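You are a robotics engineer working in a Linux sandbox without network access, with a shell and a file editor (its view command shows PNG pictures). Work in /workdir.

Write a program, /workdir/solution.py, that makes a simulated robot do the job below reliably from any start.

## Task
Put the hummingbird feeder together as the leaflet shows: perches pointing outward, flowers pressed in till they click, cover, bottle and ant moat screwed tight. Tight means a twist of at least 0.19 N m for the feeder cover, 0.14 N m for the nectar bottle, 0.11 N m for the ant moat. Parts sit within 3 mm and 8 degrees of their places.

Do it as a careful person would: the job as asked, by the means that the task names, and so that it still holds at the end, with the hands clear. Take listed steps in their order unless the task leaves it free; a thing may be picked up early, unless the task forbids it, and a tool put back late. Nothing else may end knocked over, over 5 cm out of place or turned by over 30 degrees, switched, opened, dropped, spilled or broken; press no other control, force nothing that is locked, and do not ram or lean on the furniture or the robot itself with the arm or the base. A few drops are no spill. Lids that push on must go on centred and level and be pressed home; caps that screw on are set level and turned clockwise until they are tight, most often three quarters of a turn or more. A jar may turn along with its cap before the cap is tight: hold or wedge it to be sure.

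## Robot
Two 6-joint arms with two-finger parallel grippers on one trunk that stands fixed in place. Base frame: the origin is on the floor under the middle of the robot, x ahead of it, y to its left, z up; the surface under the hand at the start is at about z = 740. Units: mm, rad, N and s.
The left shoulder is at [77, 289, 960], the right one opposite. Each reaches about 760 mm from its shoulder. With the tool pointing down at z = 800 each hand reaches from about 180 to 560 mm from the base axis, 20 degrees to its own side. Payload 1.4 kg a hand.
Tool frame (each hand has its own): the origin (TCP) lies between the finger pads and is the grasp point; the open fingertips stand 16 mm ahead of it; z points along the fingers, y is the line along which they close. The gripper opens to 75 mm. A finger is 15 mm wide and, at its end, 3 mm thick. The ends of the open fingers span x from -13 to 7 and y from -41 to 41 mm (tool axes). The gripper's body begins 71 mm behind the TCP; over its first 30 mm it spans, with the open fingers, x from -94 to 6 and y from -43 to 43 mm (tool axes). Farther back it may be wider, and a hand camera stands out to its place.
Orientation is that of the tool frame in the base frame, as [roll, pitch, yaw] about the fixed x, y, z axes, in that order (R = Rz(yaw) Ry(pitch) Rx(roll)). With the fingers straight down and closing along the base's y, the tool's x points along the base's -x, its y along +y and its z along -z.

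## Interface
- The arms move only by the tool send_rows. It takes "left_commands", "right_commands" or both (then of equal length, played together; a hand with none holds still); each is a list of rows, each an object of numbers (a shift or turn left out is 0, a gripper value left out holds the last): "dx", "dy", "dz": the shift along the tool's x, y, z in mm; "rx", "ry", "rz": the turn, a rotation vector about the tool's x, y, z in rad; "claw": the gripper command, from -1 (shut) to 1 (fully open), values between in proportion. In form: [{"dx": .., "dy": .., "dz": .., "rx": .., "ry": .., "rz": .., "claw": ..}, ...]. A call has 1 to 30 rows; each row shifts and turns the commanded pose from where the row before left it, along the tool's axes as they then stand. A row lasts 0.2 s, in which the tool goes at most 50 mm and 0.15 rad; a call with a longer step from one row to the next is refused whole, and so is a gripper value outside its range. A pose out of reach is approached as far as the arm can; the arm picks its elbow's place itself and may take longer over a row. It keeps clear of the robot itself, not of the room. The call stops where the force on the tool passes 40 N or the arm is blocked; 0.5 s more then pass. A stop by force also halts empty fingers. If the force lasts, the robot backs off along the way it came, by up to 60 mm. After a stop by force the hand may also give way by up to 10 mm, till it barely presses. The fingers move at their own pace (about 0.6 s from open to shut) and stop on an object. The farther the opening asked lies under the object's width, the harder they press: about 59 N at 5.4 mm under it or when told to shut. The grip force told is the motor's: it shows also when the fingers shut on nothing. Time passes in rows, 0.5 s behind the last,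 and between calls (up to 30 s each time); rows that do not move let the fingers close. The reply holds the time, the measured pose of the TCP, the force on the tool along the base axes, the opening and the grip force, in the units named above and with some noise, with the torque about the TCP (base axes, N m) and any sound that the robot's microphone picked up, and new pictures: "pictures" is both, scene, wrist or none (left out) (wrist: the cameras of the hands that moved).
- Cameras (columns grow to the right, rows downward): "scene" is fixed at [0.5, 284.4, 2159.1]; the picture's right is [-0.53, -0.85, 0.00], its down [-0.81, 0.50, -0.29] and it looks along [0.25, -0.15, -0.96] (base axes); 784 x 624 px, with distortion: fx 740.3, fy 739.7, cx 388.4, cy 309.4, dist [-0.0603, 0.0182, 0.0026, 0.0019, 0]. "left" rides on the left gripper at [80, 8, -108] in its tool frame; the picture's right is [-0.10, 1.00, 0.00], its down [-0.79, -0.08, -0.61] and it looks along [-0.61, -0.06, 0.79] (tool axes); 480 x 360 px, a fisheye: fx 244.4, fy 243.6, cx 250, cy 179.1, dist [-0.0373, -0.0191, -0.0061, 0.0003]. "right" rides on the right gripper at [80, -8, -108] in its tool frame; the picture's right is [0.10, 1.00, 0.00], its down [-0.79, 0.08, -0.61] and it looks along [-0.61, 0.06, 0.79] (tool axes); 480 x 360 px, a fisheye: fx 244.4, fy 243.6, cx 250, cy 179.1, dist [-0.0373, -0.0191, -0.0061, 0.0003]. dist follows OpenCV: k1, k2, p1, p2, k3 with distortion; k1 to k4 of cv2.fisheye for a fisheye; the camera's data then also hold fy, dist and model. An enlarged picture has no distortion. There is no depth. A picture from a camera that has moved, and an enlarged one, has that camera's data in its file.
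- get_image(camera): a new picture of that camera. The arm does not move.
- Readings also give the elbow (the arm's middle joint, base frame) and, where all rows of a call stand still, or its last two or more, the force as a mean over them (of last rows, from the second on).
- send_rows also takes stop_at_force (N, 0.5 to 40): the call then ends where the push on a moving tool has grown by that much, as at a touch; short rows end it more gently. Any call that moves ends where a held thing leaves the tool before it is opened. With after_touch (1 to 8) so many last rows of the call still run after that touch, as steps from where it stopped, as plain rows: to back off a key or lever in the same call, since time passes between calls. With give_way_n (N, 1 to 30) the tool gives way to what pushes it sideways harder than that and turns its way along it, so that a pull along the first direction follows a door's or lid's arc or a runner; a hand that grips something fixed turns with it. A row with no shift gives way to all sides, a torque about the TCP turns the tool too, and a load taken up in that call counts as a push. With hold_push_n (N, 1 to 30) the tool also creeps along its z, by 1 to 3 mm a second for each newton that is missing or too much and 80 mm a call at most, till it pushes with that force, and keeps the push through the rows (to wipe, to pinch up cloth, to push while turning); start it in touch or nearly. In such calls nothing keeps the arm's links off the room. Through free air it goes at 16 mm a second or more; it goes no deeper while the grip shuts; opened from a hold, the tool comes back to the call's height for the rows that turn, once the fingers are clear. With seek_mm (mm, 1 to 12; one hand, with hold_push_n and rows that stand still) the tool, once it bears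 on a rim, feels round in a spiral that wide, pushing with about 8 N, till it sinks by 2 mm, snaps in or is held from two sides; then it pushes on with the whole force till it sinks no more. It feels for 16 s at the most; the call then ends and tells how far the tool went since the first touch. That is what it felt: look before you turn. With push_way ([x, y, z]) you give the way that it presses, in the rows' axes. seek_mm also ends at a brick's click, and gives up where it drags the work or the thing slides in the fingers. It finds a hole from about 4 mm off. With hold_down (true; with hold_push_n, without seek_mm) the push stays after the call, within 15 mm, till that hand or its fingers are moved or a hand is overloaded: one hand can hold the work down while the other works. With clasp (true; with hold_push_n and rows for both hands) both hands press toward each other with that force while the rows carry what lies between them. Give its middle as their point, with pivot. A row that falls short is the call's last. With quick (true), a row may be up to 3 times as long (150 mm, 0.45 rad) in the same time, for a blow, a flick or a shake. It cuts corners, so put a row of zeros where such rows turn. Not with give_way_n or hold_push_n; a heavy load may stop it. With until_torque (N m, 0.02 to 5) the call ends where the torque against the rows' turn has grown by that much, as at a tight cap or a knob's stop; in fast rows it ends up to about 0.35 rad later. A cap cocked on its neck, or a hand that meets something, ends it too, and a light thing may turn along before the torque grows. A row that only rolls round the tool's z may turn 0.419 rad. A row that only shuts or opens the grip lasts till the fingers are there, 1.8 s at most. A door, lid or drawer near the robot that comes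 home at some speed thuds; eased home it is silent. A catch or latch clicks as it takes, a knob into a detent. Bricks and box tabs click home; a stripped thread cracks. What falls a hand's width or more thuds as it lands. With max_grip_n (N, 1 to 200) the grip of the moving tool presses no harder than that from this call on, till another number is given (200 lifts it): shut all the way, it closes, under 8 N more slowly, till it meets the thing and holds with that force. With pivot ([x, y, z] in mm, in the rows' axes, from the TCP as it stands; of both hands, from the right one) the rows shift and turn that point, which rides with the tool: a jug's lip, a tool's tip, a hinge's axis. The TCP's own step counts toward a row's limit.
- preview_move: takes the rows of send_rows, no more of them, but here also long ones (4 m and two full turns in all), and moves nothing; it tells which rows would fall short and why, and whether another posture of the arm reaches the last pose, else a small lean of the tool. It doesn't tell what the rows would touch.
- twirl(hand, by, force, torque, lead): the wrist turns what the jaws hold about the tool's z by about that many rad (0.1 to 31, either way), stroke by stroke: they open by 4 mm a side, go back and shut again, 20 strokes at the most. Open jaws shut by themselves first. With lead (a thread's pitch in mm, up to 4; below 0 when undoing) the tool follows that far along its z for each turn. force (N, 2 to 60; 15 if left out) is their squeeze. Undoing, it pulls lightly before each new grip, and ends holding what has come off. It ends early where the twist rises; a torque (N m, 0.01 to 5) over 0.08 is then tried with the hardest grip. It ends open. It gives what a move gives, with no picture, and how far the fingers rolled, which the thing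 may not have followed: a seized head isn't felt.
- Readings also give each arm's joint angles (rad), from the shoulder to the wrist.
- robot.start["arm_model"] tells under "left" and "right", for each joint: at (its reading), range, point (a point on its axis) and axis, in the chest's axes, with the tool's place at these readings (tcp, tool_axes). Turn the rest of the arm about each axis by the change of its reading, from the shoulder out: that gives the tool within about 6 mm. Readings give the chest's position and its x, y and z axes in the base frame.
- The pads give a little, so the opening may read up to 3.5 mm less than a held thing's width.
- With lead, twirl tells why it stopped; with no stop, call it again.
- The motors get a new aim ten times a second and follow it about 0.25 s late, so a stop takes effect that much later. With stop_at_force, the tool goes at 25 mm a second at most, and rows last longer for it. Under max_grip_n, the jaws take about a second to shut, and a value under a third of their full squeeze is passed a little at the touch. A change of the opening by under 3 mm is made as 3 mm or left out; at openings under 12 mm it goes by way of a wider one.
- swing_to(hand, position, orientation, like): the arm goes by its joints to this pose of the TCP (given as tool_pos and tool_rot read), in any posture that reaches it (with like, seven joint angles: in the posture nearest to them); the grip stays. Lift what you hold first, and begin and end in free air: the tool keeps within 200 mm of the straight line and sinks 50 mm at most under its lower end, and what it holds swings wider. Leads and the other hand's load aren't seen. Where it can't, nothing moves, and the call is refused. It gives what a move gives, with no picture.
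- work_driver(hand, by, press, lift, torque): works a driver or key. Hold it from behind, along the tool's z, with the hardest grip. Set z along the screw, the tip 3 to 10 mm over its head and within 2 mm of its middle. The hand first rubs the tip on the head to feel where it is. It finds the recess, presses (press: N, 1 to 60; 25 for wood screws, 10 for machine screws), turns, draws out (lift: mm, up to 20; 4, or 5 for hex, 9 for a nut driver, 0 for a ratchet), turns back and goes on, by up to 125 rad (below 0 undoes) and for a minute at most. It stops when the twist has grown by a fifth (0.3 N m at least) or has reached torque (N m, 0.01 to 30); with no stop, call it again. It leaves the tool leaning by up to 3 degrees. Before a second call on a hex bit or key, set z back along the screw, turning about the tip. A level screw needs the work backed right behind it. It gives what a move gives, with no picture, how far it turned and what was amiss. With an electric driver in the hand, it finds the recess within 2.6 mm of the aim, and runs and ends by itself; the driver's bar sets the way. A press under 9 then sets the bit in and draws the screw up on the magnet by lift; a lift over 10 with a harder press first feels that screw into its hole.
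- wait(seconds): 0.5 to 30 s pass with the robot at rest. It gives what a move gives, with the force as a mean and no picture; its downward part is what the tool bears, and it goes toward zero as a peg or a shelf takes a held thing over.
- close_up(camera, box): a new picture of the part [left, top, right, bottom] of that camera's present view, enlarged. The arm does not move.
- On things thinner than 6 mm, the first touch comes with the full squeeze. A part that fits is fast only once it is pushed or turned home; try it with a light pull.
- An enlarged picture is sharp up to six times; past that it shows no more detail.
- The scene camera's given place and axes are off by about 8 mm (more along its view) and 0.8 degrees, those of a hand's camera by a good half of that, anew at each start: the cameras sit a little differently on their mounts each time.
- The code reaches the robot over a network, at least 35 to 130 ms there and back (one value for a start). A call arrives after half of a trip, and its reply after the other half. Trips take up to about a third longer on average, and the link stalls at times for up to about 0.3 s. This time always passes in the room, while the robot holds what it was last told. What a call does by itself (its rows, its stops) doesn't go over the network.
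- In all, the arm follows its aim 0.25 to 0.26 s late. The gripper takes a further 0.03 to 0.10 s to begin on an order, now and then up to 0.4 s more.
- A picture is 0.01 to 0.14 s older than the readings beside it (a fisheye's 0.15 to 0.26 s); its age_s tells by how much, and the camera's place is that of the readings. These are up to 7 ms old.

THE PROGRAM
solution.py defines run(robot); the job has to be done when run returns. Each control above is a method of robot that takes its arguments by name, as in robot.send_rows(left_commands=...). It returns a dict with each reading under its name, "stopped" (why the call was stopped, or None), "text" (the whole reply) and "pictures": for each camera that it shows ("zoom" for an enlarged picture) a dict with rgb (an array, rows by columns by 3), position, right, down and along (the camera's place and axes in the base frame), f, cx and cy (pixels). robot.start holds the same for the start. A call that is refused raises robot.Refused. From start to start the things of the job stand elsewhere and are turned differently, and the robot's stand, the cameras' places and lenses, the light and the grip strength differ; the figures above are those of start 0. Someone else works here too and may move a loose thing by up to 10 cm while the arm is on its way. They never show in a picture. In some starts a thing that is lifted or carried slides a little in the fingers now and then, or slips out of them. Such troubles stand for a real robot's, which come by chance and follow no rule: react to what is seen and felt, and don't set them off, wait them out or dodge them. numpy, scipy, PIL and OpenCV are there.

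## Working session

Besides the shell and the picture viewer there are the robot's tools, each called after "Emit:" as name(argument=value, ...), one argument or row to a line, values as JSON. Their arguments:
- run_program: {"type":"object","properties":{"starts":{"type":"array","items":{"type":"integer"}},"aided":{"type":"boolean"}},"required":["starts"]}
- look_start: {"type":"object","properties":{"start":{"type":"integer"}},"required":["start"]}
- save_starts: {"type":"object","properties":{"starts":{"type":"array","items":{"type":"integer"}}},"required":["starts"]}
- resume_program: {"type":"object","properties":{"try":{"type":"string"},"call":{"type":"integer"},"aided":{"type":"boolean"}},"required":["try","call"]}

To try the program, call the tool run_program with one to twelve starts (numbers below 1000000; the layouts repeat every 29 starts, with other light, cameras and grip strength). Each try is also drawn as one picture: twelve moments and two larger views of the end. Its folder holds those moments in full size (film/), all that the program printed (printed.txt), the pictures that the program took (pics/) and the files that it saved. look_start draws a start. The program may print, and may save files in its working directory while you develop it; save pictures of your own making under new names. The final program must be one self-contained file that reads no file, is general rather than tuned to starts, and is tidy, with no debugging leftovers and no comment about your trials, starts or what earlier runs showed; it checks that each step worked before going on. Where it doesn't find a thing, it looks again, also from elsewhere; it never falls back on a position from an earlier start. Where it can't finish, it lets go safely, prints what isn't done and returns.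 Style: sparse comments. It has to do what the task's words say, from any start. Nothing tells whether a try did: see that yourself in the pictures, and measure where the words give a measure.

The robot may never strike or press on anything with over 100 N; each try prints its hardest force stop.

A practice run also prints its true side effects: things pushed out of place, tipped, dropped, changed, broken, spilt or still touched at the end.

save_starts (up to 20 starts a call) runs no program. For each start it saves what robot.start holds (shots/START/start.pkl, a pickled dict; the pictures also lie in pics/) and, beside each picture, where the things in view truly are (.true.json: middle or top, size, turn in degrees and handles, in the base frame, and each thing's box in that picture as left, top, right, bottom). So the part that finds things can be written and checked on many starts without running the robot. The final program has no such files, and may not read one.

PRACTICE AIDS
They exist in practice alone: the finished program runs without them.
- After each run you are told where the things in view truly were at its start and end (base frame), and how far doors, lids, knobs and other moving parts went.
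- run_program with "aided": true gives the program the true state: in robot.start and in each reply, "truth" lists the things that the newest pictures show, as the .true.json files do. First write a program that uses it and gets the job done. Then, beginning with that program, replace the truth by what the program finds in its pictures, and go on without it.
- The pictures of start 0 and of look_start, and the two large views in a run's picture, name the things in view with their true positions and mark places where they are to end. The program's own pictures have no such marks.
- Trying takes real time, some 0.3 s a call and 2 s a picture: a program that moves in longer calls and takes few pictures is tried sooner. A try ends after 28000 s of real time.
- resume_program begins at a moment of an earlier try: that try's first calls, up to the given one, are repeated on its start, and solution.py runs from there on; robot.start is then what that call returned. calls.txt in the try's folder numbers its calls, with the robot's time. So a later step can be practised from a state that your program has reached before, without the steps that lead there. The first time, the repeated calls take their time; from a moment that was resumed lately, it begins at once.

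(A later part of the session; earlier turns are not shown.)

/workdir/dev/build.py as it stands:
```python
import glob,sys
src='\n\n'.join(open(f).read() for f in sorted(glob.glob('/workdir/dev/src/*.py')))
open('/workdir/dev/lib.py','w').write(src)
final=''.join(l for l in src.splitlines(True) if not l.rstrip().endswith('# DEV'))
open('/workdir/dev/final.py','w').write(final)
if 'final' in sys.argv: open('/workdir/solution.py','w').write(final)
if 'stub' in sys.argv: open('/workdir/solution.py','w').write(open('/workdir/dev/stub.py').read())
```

Emit:
run_program(
  starts=[604,607,582,584,598,599,601,602,606,585,590,594],
)

```text
start 604: the program ran to its end; ended at 1985 s after 1118 calls; force stops 0; side effects: none; picture: runs/062_start604/film.png
truly, at the start (base frame, mm): feeder basin middle [518.0, -6.0, 754.0], turned -105.0 degrees; perch middle [350.0, 502.0, 746.0], turned -101.0 degrees; perch middle [300.0, 181.0, 746.0], turned -134.0 degrees; perch middle [530.0, 238.0, 752.0], turned -98.0 degrees; perch middle [351.0, -17.0, 746.0], turned -169.0 degrees; perch middle [598.0, 231.0, 746.0], turned -62.0 degrees; feeder cover middle [357.0, -211.0, 756.0], turned 81.0 degrees; feeding flower middle [318.0, 117.0, 750.0], turned 160.0 degrees; feeding flower middle [375.0, 338.0, 752.0], turned 116.0 degrees; feeding flower middle [296.0, 303.0, 750.0], turned -15.0 degrees; feeding flower middle [545.0, 441.0, 750.0], turned 20.0 degrees; feeding flower middle [283.0, -41.0, 750.0], turned -110.0 degrees; nectar bottle middle [678.0, -350.0, 768.0], turned -101.0 degrees; ant moat middle [385.0, -432.0, 762.0], turned 26.0 degrees; drying board middle [450.0, 290.0, 750.0], turned -90.0 degrees; bottle block middle [599.0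, -300.0, 755.0], turned -61.0 degrees
truly, at the end (base frame, mm): feeder basin middle [355.0, -59.0, 754.0], turned 132.0 degrees; perch middle [418.0, -1.0, 757.0], turned 43.0 degrees; perch middle [332.0, -152.0, 757.0], turned -102.0 degrees; perch middle [430.0, -107.0, 757.0], turned -29.0 degrees; perch middle [313.0, 20.0, 757.0], turned 114.0 degrees; perch middle [260.0, -73.0, 757.0], turned -174.0 degrees; feeder cover middle [351.0, -63.0, 776.0], turned -51.0 degrees; feeding flower middle [316.0, -90.0, 776.0], turned -85.0 degrees; feeding flower middle [395.0, -61.0, 776.0], turned 31.0 degrees; feeding flower middle [362.0, -20.0, 776.0], turned 131.0 degrees; feeding flower middle [366.0, -104.0, 776.0], turned -129.0 degrees; feeding flower middle [314.0, -39.0, 776.0], turned 27.0 degrees; nectar bottle middle [351.0, -63.0, 860.0], turned -103.0 degrees; ant moat middle [351.0, -63.0, 970.0], turned 111.0 degrees; drying board middle [451.0, 290.0, 750.0], turned -90.0 degrees; bottle block middle [595.0, -301.0, 755.0], turned -63.0 degrees
Setback: the flower is not where it was
Setback: the bottle is not where it was
The feeder is put together.

start 607: the program ran to its end; ended at 2604 s after 1467 calls; force stops 0; side effects: none; picture: runs/062_start607/film.png
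truly, at the start (base frame, mm): feeder basin middle [624.0, 101.0, 754.0], turned -107.0 degrees; perch middle [620.0, 488.0, 755.0], turned 136.0 degrees; perch middle [416.0, 240.0, 746.0], turned 32.0 degrees; perch middle [464.0, 405.0, 746.0], turned 115.0 degrees; perch middle [390.0, 506.0, 746.0], turned -178.0 degrees; perch middle [415.0, 132.0, 746.0], turned 100.0 degrees; feeder cover middle [436.0, -250.0, 756.0], turned 23.0 degrees; feeding flower middle [459.0, 453.0, 750.0], turned -2.0 degrees; feeding flower middle [566.0, 557.0, 750.0], turned 149.0 degrees; feeding flower middle [382.0, 328.0, 750.0], turned 84.0 degrees; feeding flower middle [409.0, 383.0, 750.0], turned 155.0 degrees; feeding flower middle [645.0, 347.0, 750.0], turned 80.0 degrees; nectar bottle middle [414.0, 33.0, 768.0], turned 80.0 degrees; ant moat middle [501.0, -108.0, 762.0], turned 80.0 degrees; drying board middle [550.0, 390.0, 750.0], turned -90.0 degrees; bottle block middle [650.0, -150.0, 755.0], turned -90.0 degrees
truly, at the end (base frame, mm): feeder basin middle [436.0, -170.0, 754.0], turned -80.0 degrees; perch middle [505.0, -104.0, 757.0], turned 47.0 degrees; perch middle [429.0, -260.0, 757.0], turned -98.0 degrees; perch middle [524.0, -209.0, 757.0], turned -26.0 degrees; perch middle [399.0, -89.0, 757.0], turned 118.0 degrees; perch middle [352.0, -185.0, 757.0], turned -171.0 degrees; feeder cover middle [442.0, -169.0, 776.0], turned 84.0 degrees; feeding flower middle [460.0, -129.0, 776.0], turned 8.0 degrees; feeding flower middle [404.0, -191.0, 776.0], turned -114.0 degrees; feeding flower middle [409.0, -140.0, 776.0], turned 3.0 degrees; feeding flower middle [451.0, -212.0, 776.0], turned 39.0 degrees; feeding flower middle [485.0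, -174.0, 776.0], turned -121.0 degrees; nectar bottle middle [442.0, -169.0, 860.0], turned -70.0 degrees; ant moat middle [442.0, -169.0, 970.0], turned 119.0 degrees; drying board middle [550.0, 390.0, 750.0], turned -90.0 degrees
Setback: the perch could not be taken the right way round
Setback: the perch could not be taken the right way round
The feeder is put together.

start 582: the program ran to its end; ended at 1447 s after 827 calls; force stops 0; side effects: none; picture: runs/062_start582/film.png
truly, at the start (base frame, mm): feeder basin middle [472.0, 32.0, 754.0], turned -151.0 degrees; perch middle [329.0, 561.0, 746.0], turned 121.0 degrees; perch middle [248.0, 433.0, 746.0], turned -118.0 degrees; perch middle [269.0, 97.0, 746.0], turned -57.0 degrees; perch middle [565.0, 274.0, 746.0], turned 23.0 degrees; perch middle [265.0, 196.0, 746.0], turned 51.0 degrees; feeder cover middle [343.0, -212.0, 756.0], turned -105.0 degrees; feeding flower middle [516.0, 442.0, 750.0], turned 45.0 degrees; feeding flower middle [253.0, 367.0, 750.0], turned 100.0 degrees; feeding flower middle [491.0, 506.0, 750.0], turned -52.0 degrees; feeding flower middle [519.0, 183.0, 750.0], turned -19.0 degrees; feeding flower middle [315.0, 244.0, 750.0], turned 2.0 degrees; nectar bottle middle [587.0, -176.0, 768.0], turned 91.0 degrees; ant moat middle [377.0, -377.0, 762.0], turned 106.0 degrees; drying board middle [400.0, 340.0, 750.0], turned -90.0 degrees; bottle block middle [509.0, -165.0, 755.0], turned -94.0 degrees
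truly, at the end (base frame, mm): feeder basin middle [303.0, -81.0, 754.0], turned -63.0 degrees; perch middle [323.0, -168.0, 757.0], turned -80.0 degrees; perch middle [228.0, -120.0, 757.0], turned -152.0 degrees; perch middle [398.0, -92.0, 757.0], turned -9.0 degrees; perch middle [349.0, 4.0, 757.0], turned 64.0 degrees; perch middle [243.0, -14.0, 757.0], turned 136.0 degrees; feeder cover middle [308.0, -78.0, 776.0], turned 129.0 degrees; feeding flower middle [297.0, -121.0, 776.0], turned -86.0 degrees; feeding flower middle [345.0, -102.0, 776.0], turned -1.0 degrees; feeding flower middle [264.0, -80.0, 776.0], turned 148.0 degrees; feeding flower middle [292.0, -37.0, 776.0], turned 38.0 degrees; feeding flower middle [342.0, -50.0, 776.0], turned -173.0 degrees; nectar bottle middle [308.0, -78.0, 860.0], turned 40.0 degrees; ant moat middle [308.0, -78.0, 970.0], turned 141.0 degrees; drying board middle [400.0, 340.0, 750.0], turned -90.0 degrees
Setback: the perch is not where it was
Setback: the perch is not where it was
Setback: the bottle is not where it was
The feeder is put together.

start 584: the program ran to its end; ended at 1256 s after 739 calls; force stops 0; side effects: none; picture: runs/062_start584/film.png
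truly, at the start (base frame, mm): feeder basin middle [441.0, -101.0, 754.0], turned -87.0 degrees; perch middle [363.0, 290.0, 746.0], turned -103.0 degrees; perch middle [670.0, 199.0, 746.0], turned -81.0 degrees; perch middle [421.0, 33.0, 746.0], turned -109.0 degrees; perch middle [401.0, 155.0, 746.0], turned -28.0 degrees; perch middle [676.0, 137.0, 746.0], turned 71.0 degrees; feeder cover middle [682.0, -535.0, 756.0], turned 34.0 degrees; feeding flower middle [425.0, 231.0, 752.0], turned 49.0 degrees; feeding flower middle [610.0, 283.0, 750.0], turned -70.0 degrees; feeding flower middle [559.0, 394.0, 750.0], turned 72.0 degrees; feeding flower middle [335.0, 138.0, 750.0], turned 174.0 degrees; feeding flower middle [581.0, 138.0, 750.0], turned -9.0 degrees; nectar bottle middle [633.0, -253.0, 768.0], turned 171.0 degrees; ant moat middle [417.0, -413.0, 762.0], turned -39.0 degrees; drying board middle [500.0, 240.0, 750.0], turned -90.0 degrees
truly, at the end (base frame, mm): feeder basin middle [399.0, -121.0, 754.0], turned -112.0 degrees; perch middle [492.0, -100.0, 757.0], turned 15.0 degrees; perch middle [453.0, -200.0, 757.0], turned -57.0 degrees; perch middle [346.0, -193.0, 757.0], turned -129.0 degrees; perch middle [410.0, -33.0, 757.0], turned 86.0 degrees; perch middle [320.0, -90.0, 757.0], turned 159.0 degrees; feeder cover middle [404.0, -123.0, 776.0], turned 13.0 degrees; feeding flower middle [414.0, -166.0, 776.0], turned 27.0 degrees; feeding flower middle [421.0, -83.0, 776.0], turned -120.0 degrees; feeding flower middle [448.0, -127.0, 776.0], turned -49.0 degrees; feeding flower middle [371.0, -95.0, 776.0], turned 4.0 degrees; feeding flower middle [366.0, -146.0, 776.0], turned -61.0 degrees; nectar bottle middle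 [633.0, -253.0, 768.0], turned 171.0 degrees; ant moat middle [417.0, -413.0, 762.0], turned -39.0 degrees; drying board middle [500.0, 240.0, 750.0], turned -90.0 degrees; bottle block middle [623.0, -341.0, 755.0], turned -89.0 degrees
Setback: no way was found to take the bottle to its place
Setback: no way was found to take the bottle to its place
Setback: no way was found to take the bottle to its place
Setback: no way was found to take the bottle to its place
Setback: no way was found to take the bottle to its place
Setback: no way was found to take the bottle to its place
Setback: no way was found to take the bottle to its place
Setback: no way was found to take the bottle to its place
Not finished: no way was found to take the bottle to its place. Not fitted: bottle, moat.

start 598: the program ran to its end; ended at 1489 s after 853 calls; force stops 0; side effects: none; picture: runs/062_start598/film.png
truly, at the start (base frame, mm): feeder basin middle [495.0, 100.0, 754.0], turned -90.0 degrees; perch middle [592.0, 311.0, 746.0], turned -162.0 degrees; perch middle [307.0, 471.0, 746.0], turned -111.0 degrees; perch middle [307.0, 343.0, 746.0], turned -76.0 degrees; perch middle [580.0, 235.0, 746.0], turned -176.0 degrees; perch middle [613.0, 409.0, 746.0], turned 137.0 degrees; feeder cover middle [345.0, -143.0, 756.0], turned -119.0 degrees; feeding flower middle [525.0, 222.0, 750.0], turned 113.0 degrees; feeding flower middle [314.0, 200.0, 750.0], turned -109.0 degrees; feeding flower middle [607.0, 132.0, 750.0], turned -102.0 degrees; feeding flower middle [401.0, 558.0, 750.0], turned -97.0 degrees; feeding flower middle [304.0, 76.0, 750.0], turned 168.0 degrees; nectar bottle middle [566.0, -263.0, 768.0], turned -143.0 degrees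; ant moat middle [522.0, -46.0, 762.0], turned 88.0 degrees; drying board middle [450.0, 390.0, 750.0], turned -90.0 degrees; bottle block middle [550.0, -150.0, 755.0], turned -90.0 degrees
truly, at the end (base frame, mm): feeder basin middle [342.0, 20.0, 754.0], turned 100.0 degrees; perch middle [349.0, 110.0, 757.0], turned 83.0 degrees; perch middle [380.0, -61.0, 757.0], turned -61.0 degrees; perch middle [255.0, 59.0, 757.0], turned 155.0 degrees; perch middle [426.0, 36.0, 757.0], turned 11.0 degrees; perch middle [274.0, -47.0, 757.0], turned -133.0 degrees; feeder cover middle [337.0, 19.0, 776.0], turned -172.0 degrees; feeding flower middle [376.0, 39.0, 776.0], turned -141.0 degrees; feeding flower middle [317.0, -20.0, 776.0], turned 21.0 degrees; feeding flower middle [368.0, -12.0, 776.0], turned -159.0 degrees; feeding flower middle [294.0, 27.0, 776.0], turned 106.0 degrees; feeding flower middle [330.0, 63.0, 776.0], turned -146.0 degrees; nectar bottle middle [337.0, 19.0, 860.0], turned -103.0 degrees; ant moat middle [337.0, 19.0, 970.0], turned -133.0 degrees; drying board middle [450.0, 390.0, 750.0], turned -90.0 degrees
Setback: the flower is not where it was
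The feeder is put together.

start 599: the program ran to its end; ended at 1524 s after 864 calls; force stops 0; side effects: none; picture: runs/062_start599/film.png
truly, at the start (base frame, mm): feeder basin middle [495.0, 150.0, 754.0], turned -90.0 degrees; perch middle [575.0, 278.0, 746.0], turned -127.0 degrees; perch middle [315.0, 217.0, 746.0], turned -10.0 degrees; perch middle [331.0, 131.0, 746.0], turned -151.0 degrees; perch middle [624.0, 133.0, 746.0], turned -152.0 degrees; perch middle [292.0, 340.0, 746.0], turned -107.0 degrees; feeder cover middle [397.0, -116.0, 756.0], turned 97.0 degrees; feeding flower middle [585.0, 394.0, 750.0], turned 41.0 degrees; feeding flower middle [359.0, 583.0, 750.0], turned -7.0 degrees; feeding flower middle [364.0, 487.0, 750.0], turned 158.0 degrees; feeding flower middle [538.0, 385.0, 750.0], turned 171.0 degrees; feeding flower middle [362.0, 358.0, 750.0], turned -173.0 degrees; nectar bottle middle [475.0, -267.0, 768.0], turned 43.0 degrees; ant moat middle [313.0, 33.0, 762.0], turned 123.0 degrees; drying board middle [450.0, 440.0, 750.0], turned -90.0 degrees; bottle block middle [550.0, -100.0, 755.0], turned -90.0 degrees
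truly, at the end (base frame, mm): feeder basin middle [376.0, -160.0, 754.0], turned 77.0 degrees; perch middle [418.0, -81.0, 757.0], turned 59.0 degrees; perch middle [287.0, -195.0, 757.0], turned -157.0 degrees; perch middle [379.0, -250.0, 757.0], turned -85.0 degrees; perch middle [460.0, -179.0, 757.0], turned -13.0 degrees; perch middle [311.0, -90.0, 757.0], turned 131.0 degrees; feeder cover middle [371.0, -159.0, 776.0], turned 93.0 degrees; feeding flower middle [334.0, -135.0, 776.0], turned -114.0 degrees; feeding flower middle [337.0, -186.0, 776.0], turned 19.0 degrees; feeding flower middle [387.0, -200.0, 776.0], turned 167.0 degrees; feeding flower middle [415.0, -157.0, 776.0], turned 31.0 degrees; feeding flower middle [383.0, -116.0, 776.0], turned 177.0 degrees; nectar bottle middle [371.0, -159.0, 860.0], turned -4.0 degrees; ant moat middle [371.0, -159.0, 970.0], turned 135.0 degrees; drying board middle [450.0, 440.0, 750.0], turned -90.0 degrees
Setback: the perch could not be lined up
The feeder is put together.

start 601: the program ran to its end; ended at 1727 s after 955 calls; force stops 0; side effects: none; picture: runs/062_start601/film.png
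truly, at the start (base frame, mm): feeder basin middle [512.0, 56.0, 754.0], turned 20.0 degrees; perch middle [291.0, 178.0, 746.0], turned 110.0 degrees; perch middle [681.0, 92.0, 746.0], turned 16.0 degrees; perch middle [298.0, 77.0, 746.0], turned -70.0 degrees; perch middle [661.0, 285.0, 746.0], turned 178.0 degrees; perch middle [317.0, 329.0, 746.0], turned 170.0 degrees; feeder cover middle [385.0, -157.0, 756.0], turned 84.0 degrees; feeding flower middle [349.0, 233.0, 750.0], turned 51.0 degrees; feeding flower middle [455.0, 524.0, 751.0], turned -165.0 degrees; feeding flower middle [362.0, 492.0, 750.0], turned 130.0 degrees; feeding flower middle [286.0, 6.0, 750.0], turned 130.0 degrees; feeding flower middle [357.0, 123.0, 750.0], turned -71.0 degrees; nectar bottle middle [400.0, -344.0, 768.0], turned 108.0 degrees; ant moat middle [663.0, -165.0, 762.0], turned -117.0 degrees; drying board middle [450.0, 340.0, 750.0], turned -90.0 degrees; bottle block middle [550.0, -200.0, 755.0], turned -90.0 degrees
truly, at the end (base frame, mm): feeder basin middle [362.0, -148.0, 754.0], turned -138.0 degrees; perch middle [454.0, -170.0, 757.0], turned -12.0 degrees; perch middle [283.0, -190.0, 757.0], turned -155.0 degrees; perch middle [376.0, -243.0, 757.0], turned -84.0 degrees; perch middle [410.0, -73.0, 757.0], turned 61.0 degrees; perch middle [304.0, -85.0, 757.0], turned 133.0 degrees; feeder cover middle [366.0, -152.0, 776.0], turned 123.0 degrees; feeding flower middle [400.0, -180.0, 776.0], turned 63.0 degrees; feeding flower middle [350.0, -193.0, 776.0], turned -75.0 degrees; feeding flower middle [322.0, -150.0, 776.0], turned -95.0 degrees; feeding flower middle [354.0, -109.0, 776.0], turned 179.0 degrees; feeding flower middle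 [403.0, -128.0, 776.0], turned -179.0 degrees; nectar bottle middle [366.0, -152.0, 860.0], turned 62.0 degrees; ant moat middle [366.0, -152.0, 970.0], turned 129.0 degrees; drying board middle [450.0, 340.0, 750.0], turned -90.0 degrees
Setback: the right arm was stopped: stopped in row 5 (right hand): the held thing left the tool; the commanded pose is now the measured one
The feeder is put together.

start 602: the program ran to its end; ended at 1815 s after 981 calls; force stops 0; side effects: none; picture: runs/062_start602/film.png
truly, at the start (base frame, mm): feeder basin middle [609.0, -29.0, 754.0], turned -51.0 degrees; perch middle [438.0, 368.0, 746.0], turned 90.0 degrees; perch middle [455.0, 146.0, 746.0], turned 16.0 degrees; perch middle [660.0, 393.0, 746.0], turned -49.0 degrees; perch middle [479.0, 443.0, 754.0], turned -75.0 degrees; perch middle [418.0, -39.0, 746.0], turned -163.0 degrees; feeder cover middle [454.0, -261.0, 756.0], turned -19.0 degrees; feeding flower middle [455.0, 263.0, 750.0], turned 148.0 degrees; feeding flower middle [679.0, 240.0, 750.0], turned 113.0 degrees; feeding flower middle [426.0, 30.0, 750.0], turned -42.0 degrees; feeding flower middle [530.0, 456.0, 750.0], turned -152.0 degrees; feeding flower middle [446.0, 85.0, 750.0], turned -14.0 degrees; nectar bottle middle [736.0, -447.0, 768.0], turned 29.0 degrees; ant moat middle [480.0, -457.0, 762.0], turned 125.0 degrees; drying board middle [550.0, 290.0, 750.0], turned -90.0 degrees; bottle block middle [602.0, -278.0, 755.0], turned -93.0 degrees
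truly, at the end (base frame, mm): feeder basin middle [453.0, -175.0, 754.0], turned 47.0 degrees; perch middle [358.0, -161.0, 757.0], turned 172.0 degrees; perch middle [411.0, -254.0, 757.0], turned -114.0 degrees; perch middle [431.0, -82.0, 757.0], turned 101.0 degrees; perch middle [528.0, -127.0, 757.0], turned 30.0 degrees; perch middle [516.0, -233.0, 757.0], turned -43.0 degrees; feeder cover middle [449.0, -171.0, 776.0], turned 67.0 degrees; feeding flower middle [489.0, -189.0, 776.0], turned 41.0 degrees; feeding flower middle [406.0, -181.0, 776.0], turned 165.0 degrees; feeding flower middle [426.0, -134.0, 776.0], turned -128.0 degrees; feeding flower middle [445.0, -215.0, 776.0], turned -160.0 degrees; feeding flower middle [478.0, -138.0, 776.0], turned 72.0 degrees; nectar bottle middle [449.0, -171.0, 860.0], turned 62.0 degrees; ant moat middle [449.0, -171.0, 970.0], turned 174.0 degrees; drying board middle [550.0, 290.0, 750.0], turned -90.0 degrees; bottle block middle [602.0, -278.0, 755.0], turned -93.0 degrees
Setback: the left hand met something
Setback: the perch could not be lined up
Setback: the right arm cannot reach so far
The feeder is put together.

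start 606: the program ran to its end; ended at 1613 s after 890 calls; force stops 0; side effects: none; picture: runs/062_start606/film.png
truly, at the start (base frame, mm): feeder basin middle [485.0, -21.0, 754.0], turned 1.0 degrees; perch middle [350.0, 379.0, 746.0], turned -96.0 degrees; perch middle [540.0, 455.0, 746.0], turned 100.0 degrees; perch middle [409.0, 170.0, 746.0], turned -2.0 degrees; perch middle [369.0, 302.0, 746.0], turned 157.0 degrees; perch middle [555.0, -159.0, 746.0], turned 50.0 degrees; feeder cover middle [411.0, -326.0, 756.0], turned 172.0 degrees; feeding flower middle [617.0, 311.0, 750.0], turned -110.0 degrees; feeding flower middle [344.0, 137.0, 750.0], turned 77.0 degrees; feeding flower middle [335.0, -55.0, 750.0], turned -105.0 degrees; feeding flower middle [590.0, 239.0, 750.0], turned 140.0 degrees; feeding flower middle [633.0, 168.0, 750.0], turned 101.0 degrees; nectar bottle middle [616.0, -395.0, 768.0], turned 147.0 degrees; ant moat middle [664.0, -47.0, 762.0], turned -145.0 degrees; drying board middle [500.0, 240.0, 750.0], turned -90.0 degrees; bottle block middle [607.0, -283.0, 755.0], turned -111.0 degrees
truly, at the end (base frame, mm): feeder basin middle [424.0, -156.0, 754.0], turned 98.0 degrees; perch middle [433.0, -67.0, 757.0], turned 82.0 degrees; perch middle [509.0, -143.0, 757.0], turned 11.0 degrees; perch middle [354.0, -221.0, 757.0], turned -134.0 degrees; perch middle [460.0, -238.0, 757.0], turned -63.0 degrees; perch middle [338.0, -115.0, 757.0], turned 153.0 degrees; feeder cover middle [419.0, -157.0, 776.0], turned -25.0 degrees; feeding flower middle [451.0, -187.0, 776.0], turned 25.0 degrees; feeding flower middle [411.0, -113.0, 776.0], turned -154.0 degrees; feeding flower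 middle [375.0, -151.0, 776.0], turned 140.0 degrees; feeding flower middle [400.0, -196.0, 776.0], turned -7.0 degrees; feeding flower middle [457.0, -135.0, 776.0], turned 1.0 degrees; nectar bottle middle [419.0, -157.0, 860.0], turned -110.0 degrees; ant moat middle [419.0, -157.0, 970.0], turned 91.0 degrees; drying board middle [500.0, 240.0, 750.0], turned -90.0 degrees
Setback: the flower is not where it was
Setback: the bottle is not where it was
The feeder is put together.

start 585: the program ran to its end; ended at 1648 s after 925 calls; force stops 0; side effects: none; picture: runs/062_start585/film.png
truly, at the start (base frame, mm): feeder basin middle [535.0, 122.0, 754.0], turned -174.0 degrees; perch middle [296.0, 228.0, 746.0], turned 149.0 degrees; perch middle [668.0, 218.0, 746.0], turned 94.0 degrees; perch middle [345.0, 126.0, 746.0], turned -68.0 degrees; perch middle [333.0, 556.0, 746.0], turned -79.0 degrees; perch middle [339.0, 35.0, 746.0], turned -37.0 degrees; feeder cover middle [389.0, -180.0, 756.0], turned 178.0 degrees; feeding flower middle [311.0, 485.0, 750.0], turned -35.0 degrees; feeding flower middle [560.0, 422.0, 750.0], turned 118.0 degrees; feeding flower middle [326.0, 328.0, 750.0], turned 169.0 degrees; feeding flower middle [426.0, 586.0, 750.0], turned 169.0 degrees; feeding flower middle [531.0, 356.0, 750.0], turned 135.0 degrees; nectar bottle middle [594.0, -28.0, 768.0], turned -130.0 degrees; ant moat middle [436.0, -25.0, 762.0], turned -55.0 degrees; bottle block middle [569.0, -124.0, 755.0], turned -79.0 degrees; drying board middle [450.0, 390.0, 750.0], turned -90.0 degrees
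truly, at the end (base frame, mm): feeder basin middle [370.0, -168.0, 754.0], turned 17.0 degrees; perch middle [460.0, -164.0, 757.0], turned -1.0 degrees; perch middle [396.0, -250.0, 757.0], turned -72.0 degrees; perch middle [296.0, -109.0, 757.0], turned 144.0 degrees; perch middle [398.0, -77.0, 757.0], turned 71.0 degrees; perch middle [294.0, -216.0, 757.0], turned -144.0 degrees; feeder cover middle [369.0, -163.0, 776.0], turned -165.0 degrees; feeding flower middle [357.0, -121.0, 776.0], turned 10.0 degrees; feeding flower middle [406.0, -139.0, 776.0], turned 5.0 degrees; feeding flower middle [325.0, -161.0, 776.0], turned -131.0 degrees; feeding flower middle [403.0, -191.0, 776.0], turned -135.0 degrees; feeding flower middle [353.0, -204.0, 776.0], turned 6.0 degrees; nectar bottle middle [369.0, -163.0, 860.0], turned -96.0 degrees; ant moat middle [369.0, -163.0, 970.0], turned -120.0 degrees; drying board middle [450.0, 390.0, 750.0], turned -90.0 degrees
Setback: the flower is not where it was
Setback: the left hand met something
Setback: the left hand met something
The feeder is put together.

start 590: the program ran to its end; ended at 1421 s after 772 calls; force stops 0; side effects: none; picture: runs/062_start590/film.png
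truly, at the start (base frame, mm): feeder basin middle [446.0, 95.0, 754.0], turned -72.0 degrees; perch middle [372.0, 570.0, 746.0], turned 165.0 degrees; perch middle [299.0, 474.0, 746.0], turned 92.0 degrees; perch middle [301.0, 264.0, 746.0], turned -142.0 degrees; perch middle [372.0, 345.0, 755.0], turned -23.0 degrees; perch middle [659.0, 478.0, 746.0], turned 169.0 degrees; feeder cover middle [435.0, -185.0, 756.0], turned -117.0 degrees; feeding flower middle [376.0, 242.0, 750.0], turned 76.0 degrees; feeding flower middle [575.0, 412.0, 750.0], turned -79.0 degrees; feeding flower middle [468.0, 549.0, 750.0], turned -178.0 degrees; feeding flower middle [302.0, 85.0, 750.0], turned 80.0 degrees; feeding flower middle [570.0, 310.0, 750.0], turned -112.0 degrees; nectar bottle middle [587.0, -99.0, 768.0], turned -180.0 degrees; ant moat middle [620.0, -395.0, 762.0], turned -77.0 degrees; drying board middle [450.0, 390.0, 750.0], turned -90.0 degrees; bottle block middle [634.0, -184.0, 755.0], turned -80.0 degrees
truly, at the end (base frame, mm): feeder basin middle [361.0, -55.0, 754.0], turned 146.0 degrees; perch middle [408.0, 16.0, 757.0], turned 57.0 degrees; perch middle [273.0, -92.0, 757.0], turned -159.0 degrees; perch middle [362.0, -151.0, 757.0], turned -87.0 degrees; perch middle [301.0, 11.0, 757.0], turned 129.0 degrees; perch middle [446.0, -84.0, 757.0], turned -15.0 degrees; feeder cover middle [358.0, -60.0, 776.0], turned 127.0 degrees; feeding flower middle [393.0, -33.0, 776.0], turned -27.0 degrees; feeding flower middle [394.0, -85.0, 776.0], turned 154.0 degrees; feeding flower middle [345.0, -102.0, 776.0], turned 56.0 degrees; feeding flower middle [344.0, -18.0, 776.0], turned -138.0 degrees; feeding flower middle [314.0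, -61.0, 776.0], turned 121.0 degrees; nectar bottle middle [358.0, -60.0, 860.0], turned -94.0 degrees; ant moat middle [358.0, -60.0, 970.0], turned 136.0 degrees; drying board middle [450.0, 390.0, 750.0], turned -90.0 degrees
The feeder is put together.

start 594: the program ran to its end; ended at 1388 s after 773 calls; force stops 0; side effects: none; picture: runs/062_start594/film.png
truly, at the start (base frame, mm): feeder basin middle [480.0, -75.0, 754.0], turned 101.0 degrees; perch middle [524.0, 411.0, 746.0], turned 98.0 degrees; perch middle [306.0, 108.0, 746.0], turned -128.0 degrees; perch middle [467.0, 445.0, 746.0], turned -93.0 degrees; perch middle [659.0, 281.0, 746.0], turned -164.0 degrees; perch middle [300.0, 17.0, 746.0], turned 160.0 degrees; feeder cover middle [339.0, -357.0, 756.0], turned 12.0 degrees; feeding flower middle [549.0, 199.0, 750.0], turned -122.0 degrees; feeding flower middle [372.0, 85.0, 750.0], turned 132.0 degrees; feeding flower middle [342.0, 401.0, 750.0], turned 155.0 degrees; feeding flower middle [333.0, -42.0, 750.0], turned -78.0 degrees; feeding flower middle [341.0, -128.0, 750.0], turned 1.0 degrees; nectar bottle middle [543.0, -227.0, 827.0], turned 147.0 degrees; ant moat middle [472.0, -443.0, 762.0], turned -115.0 degrees; bottle block middle [496.0, -309.0, 755.0], turned -81.0 degrees; drying board middle [450.0, 240.0, 750.0], turned -90.0 degrees
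truly, at the end (base frame, mm): feeder basin middle [377.0, -162.0, 754.0], turned 12.0 degrees; perch middle [308.0, -95.0, 757.0], turned 137.0 degrees; perch middle [394.0, -245.0, 757.0], turned -78.0 degrees; perch middle [413.0, -74.0, 757.0], turned 65.0 degrees; perch middle [466.0, -167.0, 757.0], turned -7.0 degrees; perch middle [297.0, -202.0, 757.0], turned -150.0 degrees; feeder cover middle [376.0, -156.0, 776.0], turned -1.0 degrees; feeding flower middle [417.0, -171.0, 776.0], turned 140.0 degrees; feeding flower middle [402.0, -121.0, 776.0], turned -114.0 degrees; feeding flower middle [375.0, -200.0, 776.0], turned 45.0 degrees; feeding flower middle [351.0, -120.0, 776.0], turned 121.0 degrees; feeding flower middle [333.0, -169.0, 776.0], turned 38.0 degrees; nectar bottle middle [376.0, -156.0, 860.0], turned -27.0 degrees; ant moat middle [376.0, -156.0, 970.0], turned -120.0 degrees; bottle block middle [496.0, -309.0, 755.0], turned -81.0 degrees; drying board middle [450.0, 240.0, 750.0], turned -90.0 degrees
The feeder is put together.
```

```bash
cd /workdir/runs/062_start584; tail -12 calls.txt; ls pics | tail -8
```

```text
728 1237.1 s close_up
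729 1239.7 s send_rows
730 1242.3 s send_rows
731 1242.5 s close_up
732 1242.7 s close_up
733 1245.5 s send_rows
734 1245.6 s close_up
735 1245.8 s close_up
736 1248.3 s send_rows
737 1250.1 s send_rows
738 1252.0 s send_rows
739 1256.1 s send_rows
789_zoom.json
789_zoom.png
790_zoom.json
790_zoom.png
792_zoom.json
792_zoom.png
793_zoom.json
793_zoom.png
```

View /workdir/runs/062_start584/film.png

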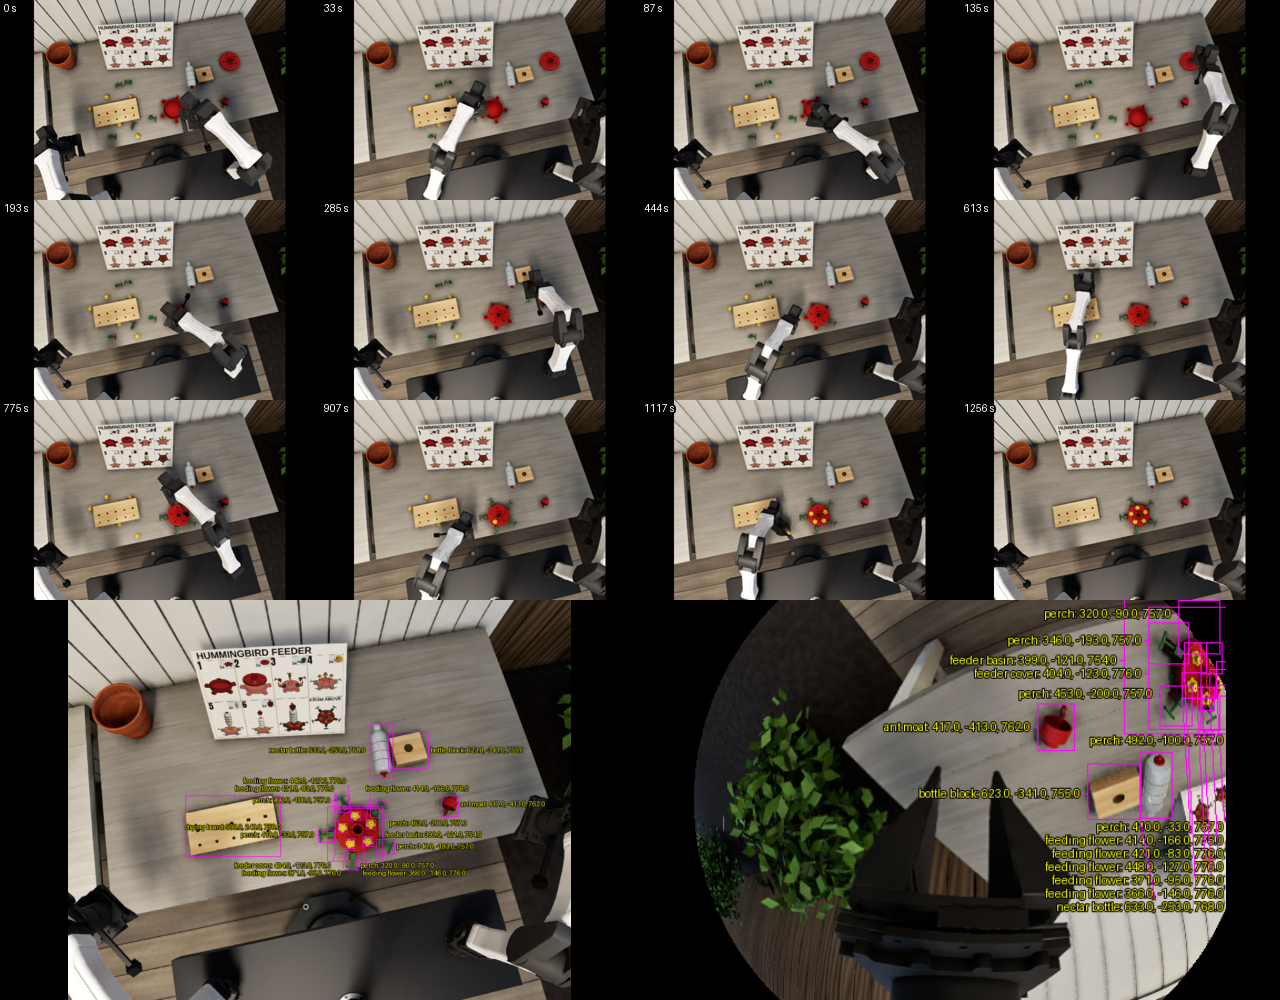

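```bash
cd /workdir/dev; python build.py stub; cat cur.py; ls /workdir/runs | grep -E "start(4|33|62|120|207|294|410)$"
```

```text
from exp import *
import lib
def main(robot): lib.run(robot)
043_start4
048_start4
050_start207
```

Emit:
run_program(
  starts=[584,607],
)

```text
start 584: the program ran to its end; ended at 1116 s after 638 calls; force stops 0; side effects: none; picture: runs/063_start584/film.png
truly, at the start (base frame, mm): feeder basin middle [441.0, -101.0, 754.0], turned -87.0 degrees; perch middle [363.0, 290.0, 746.0], turned -103.0 degrees; perch middle [670.0, 199.0, 746.0], turned -81.0 degrees; perch middle [421.0, 33.0, 746.0], turned -109.0 degrees; perch middle [401.0, 155.0, 746.0], turned -28.0 degrees; perch middle [676.0, 137.0, 746.0], turned 71.0 degrees; feeder cover middle [682.0, -535.0, 756.0], turned 34.0 degrees; feeding flower middle [425.0, 231.0, 752.0], turned 49.0 degrees; feeding flower middle [610.0, 283.0, 750.0], turned -70.0 degrees; feeding flower middle [559.0, 394.0, 750.0], turned 72.0 degrees; feeding flower middle [335.0, 138.0, 750.0], turned 174.0 degrees; feeding flower middle [581.0, 138.0, 750.0], turned -9.0 degrees; nectar bottle middle [633.0, -253.0, 768.0], turned 171.0 degrees; ant moat middle [417.0, -413.0, 762.0], turned -39.0 degrees; drying board middle [500.0, 240.0, 750.0], turned -90.0 degrees
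truly, at the end (base frame, mm): feeder basin middle [404.0, -122.0, 754.0], turned 99.0 degrees; perch middle [335.0, -187.0, 757.0], turned -135.0 degrees; perch middle [489.0, -109.0, 757.0], turned 9.0 degrees; perch middle [318.0, -81.0, 757.0], turned 152.0 degrees; perch middle [440.0, -204.0, 757.0], turned -63.0 degrees; perch middle [414.0, -33.0, 757.0], turned 81.0 degrees; feeder cover middle [399.0, -123.0, 776.0], turned 122.0 degrees; feeding flower middle [383.0, -164.0, 776.0], turned 24.0 degrees; feeding flower middle [436.0, -99.0, 776.0], turned 121.0 degrees; feeding flower middle [433.0, -151.0, 776.0], turned 153.0 degrees; feeding flower middle [388.0, -80.0, 776.0], turned -172.0 degrees; feeding flower middle [355.0, -120.0, 776.0], turned -76.0 degrees; nectar bottle middle [633.0, -253.0, 768.0], turned 171.0 degrees; ant moat middle [417.0, -413.0, 762.0], turned -39.0 degrees; drying board middle [500.0, 240.0, 750.0], turned -90.0 degrees; bottle block middle [623.0, -341.0, 755.0], turned -89.0 degrees
cpu 79 calls 638 None

start 607: the program ran to its end; ended at 1992 s after 1034 calls; force stops 0; side effects: none; picture: runs/063_start607/film.png
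truly, at the start (base frame, mm): feeder basin middle [624.0, 101.0, 754.0], turned -107.0 degrees; perch middle [620.0, 488.0, 755.0], turned 136.0 degrees; perch middle [416.0, 240.0, 746.0], turned 32.0 degrees; perch middle [464.0, 405.0, 746.0], turned 115.0 degrees; perch middle [390.0, 506.0, 746.0], turned -178.0 degrees; perch middle [415.0, 132.0, 746.0], turned 100.0 degrees; feeder cover middle [436.0, -250.0, 756.0], turned 23.0 degrees; feeding flower middle [459.0, 453.0, 750.0], turned -2.0 degrees; feeding flower middle [566.0, 557.0, 750.0], turned 149.0 degrees; feeding flower middle [382.0, 328.0, 750.0], turned 84.0 degrees; feeding flower middle [409.0, 383.0, 750.0], turned 155.0 degrees; feeding flower middle [645.0, 347.0, 750.0], turned 80.0 degrees; nectar bottle middle [414.0, 33.0, 768.0], turned 80.0 degrees; ant moat middle [501.0, -108.0, 762.0], turned 80.0 degrees; drying board middle [550.0, 390.0, 750.0], turned -90.0 degrees; bottle block middle [650.0, -150.0, 755.0], turned -90.0 degrees
truly, at the end (base frame, mm): feeder basin middle [449.0, -206.0, 754.0], turned -36.0 degrees; perch middle [366.0, -174.0, 757.0], turned 163.0 degrees; perch middle [506.0, -274.0, 757.0], turned -53.0 degrees; perch middle [538.0, -172.0, 757.0], turned 19.0 degrees; perch middle [452.0, -111.0, 757.0], turned 90.0 degrees; perch middle [399.0, -276.0, 757.0], turned -125.0 degrees; feeder cover middle [452.0, -201.0, 776.0], turned -4.0 degrees; feeding flower middle [449.0, -245.0, 776.0], turned 55.0 degrees; feeding flower middle [493.0, -218.0, 776.0], turned -145.0 degrees; feeding flower middle [481.0, -168.0, 776.0], turned 174.0 degrees; feeding flower middle [429.0, -164.0, 776.0], turned -113.0 degrees; feeding flower middle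 [410.0, -212.0, 776.0], turned 139.0 degrees; nectar bottle middle [452.0, -201.0, 860.0], turned -77.0 degrees; ant moat middle [452.0, -201.0, 970.0], turned -127.0 degrees; drying board middle [550.0, 390.0, 750.0], turned -90.0 degrees
cpu 214 calls 1034 None
```

```bash
cd /workdir/dev; ./lg 063_start584 170 | grep -E "bottle|block|CHECK|SETBACK" | head -40; echo; ./lg 063_start607 200 | grep -E " plan|SETBACK|CHECK|replan|present" | head -80; ./lg 048_start4 200 | grep -E "plan.*bottle"
```

```text
 discover scene block [459. 642. 759.] [ 0.05 -18.9 -3.62] False
 discover scene block [ 621. -336. 759.] [ 0.95 104.57 4.78] True
 discover scene bottle [ 623. -239. 772.] [ 0.87 61.96 5.05] True
CHECKPOINT 50 None
CHECKPOINT 136 None
CHECKPOINT 169 None
CHECKPOINT 227 None
CHECKPOINT 280 None
CHECKPOINT 316 None
CHECKPOINT 370 None
CHECKPOINT 400 None
CHECKPOINT 460 None
CHECKPOINT 493 None
CHECKPOINT 524 None
CHECKPOINT 585 None
Setback: no way was found to take the bottle to its place
SETBACK 585 no way was found to take the bottle to its place
 look 588 right bottle True [18.97 0. 0.9 70.97] [ 627.6 -249.4 767.8] 88.8
 around block [13.18 0. 0.94 82.43]
 look 591 right bottle True [25.58 0. 0.83 47.5 ] [ 627.5 -249.4 767.6] 89.1
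 around block [14.12 0. 0.82 83.19]
Setback: no way was found to take the bottle to its place
SETBACK 592 no way was found to take the bottle to its place
 look 595 right bottle True [ 5.33 0. 0.9 70.5 ] [ 627.6 -249.4 767.6] 89.2
 around block [10.36 0. 0.93 82.27]
 look 598 right bottle True [20.23 0. 0.87 62.78] [ 627.8 -249.4 767.6] 89.2
 around block [ 6.99 0. 1. 35.1 ]
Setback: no way was found to take the bottle to its place
SETBACK 599 no way was found to take the bottle to its place
 look 602 right bottle True [ 3.24 0. 0.9 71.26] [ 627.6 -249.6 767.8] 89.2
 around block [ 8.54 0. 0.92 73.87]
 look 605 right bottle True [15.63 0. 0.9 64.86] [ 627.6 -249.5 767.8] 89.2
 around block [ 30.07 0. 0.99 130.15]
Setback: no way was found to take the bottle to its place
SETBACK 606 no way was found to take the bottle to its place
 look 609 right bottle True [ 1.52 0. 0.89 69.73] [ 627.6 -249.4 767.6] 89.2
 around block [12.38 0. 0.93 83.33]
 look 612 right bottle True [16.28 0. 0.95 74.42] [ 627.6 -249.4 767.7] 89.1
 around block [29.27 0. 0.85 87.34]
Setback: no way was found to take the bottle to its place

CHECKPOINT 51 None
 plan 51 cover [('right', 'main', 0, 0, ([ 566., -276., 771.]))]
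 plan 59 cover [('right', 'main', 0, 0, ([ 566., -276., 770.]))]
 plan 66 moat [('right', 'main', 9, 22, ([530., -20., 771.]))]
 plan 75 moat [('right', 'main', 9, 21, ([531., -21., 772.]))]
 plan 84 basin [('left', 'main', 20, 20, ([ 371., -113., 761.]))]
 plan 93 basin [('left', 'main', 19, 20, ([ 371., -113., 761.]))]
 plan 100 cover [('right', 'main', 0, 0, ([ 428., -175., 796.]))]
 plan 115 cover [('right', 'main', 1, 1, ([ 428., -175., 796.]))]
CHECKPOINT 168 None
 present 0 [11.8]
 plan 168 perch [('left', 'main', 47, 20, ([ 394., -106., 774.]))]
 plan 181 perch [('left', 'main', 47, 20, ([ 394., -107., 774.]))]
CHECKPOINT 200 None
 present 0 [17. 21.7 21.9 22.2 22. 22.3 22.6 23.2 24.1]
 plan 200 perch [('left', 'main', 4, 3, ([394., 206., 768.])), ('right', 'main', 37, 10, ([ 423., -258., 775.]))]
 plan 208 perch [('left', 'main', 3, 3, ([394., 205., 768.])), ('right', 'main', 47, 20, ([ 353., -193., 774.]))]
 plan 216 perch [('right', 'main', 38, 10, ([ 423., -258., 775.]))]
 plan 230 perch [('right', 'main', 36, 10, ([ 357., -192., 775.]))]
CHECKPOINT 246 None
 present 0 [22.8 27.5 27.9 27.6 27.8 27.6 28.2 28.2 29.6]
 plan 246 perch [('left', 'ends', 38, 34, ([484., 94., 777.])), ('right', 'main', 30, 10, ([ 500., -211., 775.]))]
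 plan 258 perch [('left', 'ends', 37, 33, ([485., 94., 778.])), ('right', 'main', 30, 10, ([ 500., -211., 775.]))]
 plan 265 perch [('left', 'main', 13, 13, ([395., 207., 768.])), ('right', 'main', 37, 10, ([ 423., -259., 775.]))]
 plan 275 perch [('left', 'main', 13, 13, ([395., 208., 769.])), ('right', 'main', 37, 10, ([ 423., -259., 775.]))]
 plan 283 perch [('right', 'main', 37, 10, ([ 423., -259., 775.]))]
 plan 295 perch [('right', 'main', 36, 10, ([ 423., -259., 776.]))]
CHECKPOINT 315 None
 present 0 [24.8 29.6 29.8 30.2 28.5 28.9 29.6 29.6 30.9]
 plan 315 perch [('left', 'main', 53, 53, ([507., 91., 765.])), ('right', 'main', 27, 20, ([ 498., -210., 774.]))]
SETBACK 319 the perch is not where it was
 present 190 [17.8 23.2 22.3 22.4 21.9 17.2 17.9 17.9 24.7]
 plan 337 perch [('left', 'main', 47, 20, ([ 363., -137., 774.]))]
 plan 346 perch [('left', 'main', 47, 20, ([ 363., -137., 773.]))]
CHECKPOINT 370 None
 present 0 [42.9 47.7 46.3 46.5 48.1 48.6 48.9 49.1 49.6]
 plan 377 perch [('left', 'ends', 40, 47, ([379., 517., 771.])), ('left', 'main', 3, 3, ([393., 203., 768.])), ('right', 'main', 37, 10, ([ 373., -232., 775.]))]
 plan 390 perch [('left', 'ends', 39, 48, ([380., 518., 771.])), ('left', 'main', 3, 3, ([393., 203., 768.])), ('right', 'main', 37, 10, ([ 373., -232., 775.]))]
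 plan 398 perch [('left', 'main', 3, 3, ([393., 203., 768.])), ('right', 'main', 37, 10, ([ 373., -232., 775.]))]
 plan 407 perch [('left', 'main', 4, 3, ([393., 204., 769.])), ('right', 'main', 37, 10, ([ 373., -232., 775.]))]
 plan 415 perch [('right', 'main', 37, 10, ([ 373., -232., 775.]))]
 plan 428 perch [('right', 'main', 36, 10, ([ 373., -232., 775.]))]
CHECKPOINT 469 None
 present 0 [9.3]
 plan 469 flower [('left', 'main', 20, 20, ([ 421., -134., 796.]))]
 plan 480 flower [('left', 'main', 20, 20, ([ 421., -134., 797.]))]
CHECKPOINT 506 None
 present 0 [14.3]
 plan 506 flower [('left', 'main', 30, 30, ([ 387., -185., 796.]))]
 plan 519 flower [('left', 'main', 31, 16, ([364., -24., 770.])), ('right', 'main', 36, 10, ([ 392., -184., 796.]))]
 plan 527 flower [('right', 'petals', 12, 17, ([376., -27., 764.])), ('left', 'petals', 44, 34, ([382., 182., 762.])), ('right', 'main', 36, 10, ([ 392., -184., 796.]))]
 replan 532 False -42.787147281961005 0.19999999999999996
 plan 532 flower [('right', 'main', 29, 10, ([ 392., -184., 796.]))]
 plan 545 flower [('right', 'main', 30, 9, ([ 392., -183., 796.]))]
CHECKPOINT 562 None
 present 0 [16. 20.9 20.8 22. 22.2 22.5]
 plan 562 flower [('left', 'main', 30, 30, ([375., -17., 771.])), ('right', 'main', 0, 0, ([ 422., -225., 795.]))]
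 plan 581 flower [('left', 'main', 29, 30, ([375., -16., 772.])), ('right', 'main', 0, 0, ([ 422., -225., 795.]))]
 plan 589 flower [('right', 'main', 1, 0, ([ 422., -225., 795.]))]
 plan 604 flower [('right', 'main', 1, 0, ([ 421., -224., 792.]))]
CHECKPOINT 624 None
 present 0 [14.3]
 plan 624 flower [('left', 'main', 0, 0, ([377., -23., 770.])), ('right', 'main', 0, 0, ([ 471., -211., 795.]))]
 plan 640 flower [('left', 'main', 0, 1, ([378., -22., 770.])), ('right', 'main', 0, 0, ([ 471., -211., 795.]))]
 plan 649 flower [('right', 'main', 1, 0, ([ 471., -211., 795.]))]
 plan 667 flower [('right', 'main', 0, 3, ([ 470., -208., 794.]))]
CHECKPOINT 687 None
 present 0 [16.3 21.1 21.1 21.5 21.8 21.8 23. ]
 plan 687 flower [('left', 'main', 30, 30, ([375., -17., 771.])), ('right', 'main', 0, 0, ([ 470., -160., 795.]))]
 plan 703 flower [('left', 'main', 29, 20, ([372., -20., 769.])), ('right', 'main', 0, 0, ([ 470., -160., 795.]))]
 plan 711 flower [('right', 'main', 0, 0, ([ 470., -160., 795.]))]
 plan 723 flower [('right', 'main', 0, 1, ([ 468., -157., 794.]))]
CHECKPOINT 749 None
 plan 749 bottle [('right', 'main', 21, 70, ([ 432., -183., 876.]))]
 plan 759 bottle [('right', 'main', 21, 70, ([ 434., -184., 877.]))]
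CHECKPOINT 873 None
 plan 873 moat [('right', 'main', 39, 50, ([ 441., -215., 968.]))]
 plan 885 moat [('right', 'main', 40, 54, ([ 441., -217., 968.]))]
CHECKPOINT 1027 None
 plan 575 bottle [('right', 'main', 43, 50, ([ 394., -125., 904.]))]
 plan 585 bottle [('right', 'main', 45, 50, ([ 392., -123., 904.]))]
```

```bash
cd /workdir/dev; cat zs.py; cat /workdir/runs/062_start607/printed.txt; ls /workdir/runs/062_start607/pics | wc -l; ls /workdir/runs/062_start607/pics | sed -n '400,404p'; cat /workdir/runs/062_start607/pics/$(ls /workdir/runs/062_start607/pics | grep json | sed -n 200p)
```

```text
import sys, cv2, numpy as np, glob
run,a,b=sys.argv[1],int(sys.argv[2]),int(sys.argv[3]); w=int(sys.argv[4]) if len(sys.argv)>4 else 260; step=int(sys.argv[5]) if len(sys.argv)>5 else 1
t=[]
for f in sorted(glob.glob(f'/workdir/runs/{run}/pics/*.png'),key=lambda f:int(f.split('/')[-1].split('_')[0])):
    n=int(f.split('/')[-1].split('_')[0])
    if a<=n<=b:
        i=cv2.resize(cv2.imread(f),(w,w*3//4),interpolation=cv2.INTER_AREA)
        cv2.putText(i,str(n),(4,18),0,0.6,(0,255,255),2); t.append(i)
t=t[::step]; k=1320//w
while len(t)%k: t.append(np.zeros_like(t[0]))
cv2.imwrite('/workdir/pics/m.png',np.vstack([np.hstack(t[i:i+k]) for i in range(0,len(t),k)]))
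Setback: the perch could not be taken the right way round
Setback: the perch could not be taken the right way round
The feeder is put together.
1134
1382_zoom.png
1383_zoom.json
1383_zoom.png
1384_zoom.json
1384_zoom.png
{"position": [326.0, -82.0, 1010.1], "right": [0.5687, 0.8218, 0.0346], "down": [0.03, -0.0627, 0.9976], "along": [0.822, -0.5663, -0.0603], "f": 748.8, "cx": 229.0, "cy": 210.0, "age_s": 0.195}
```

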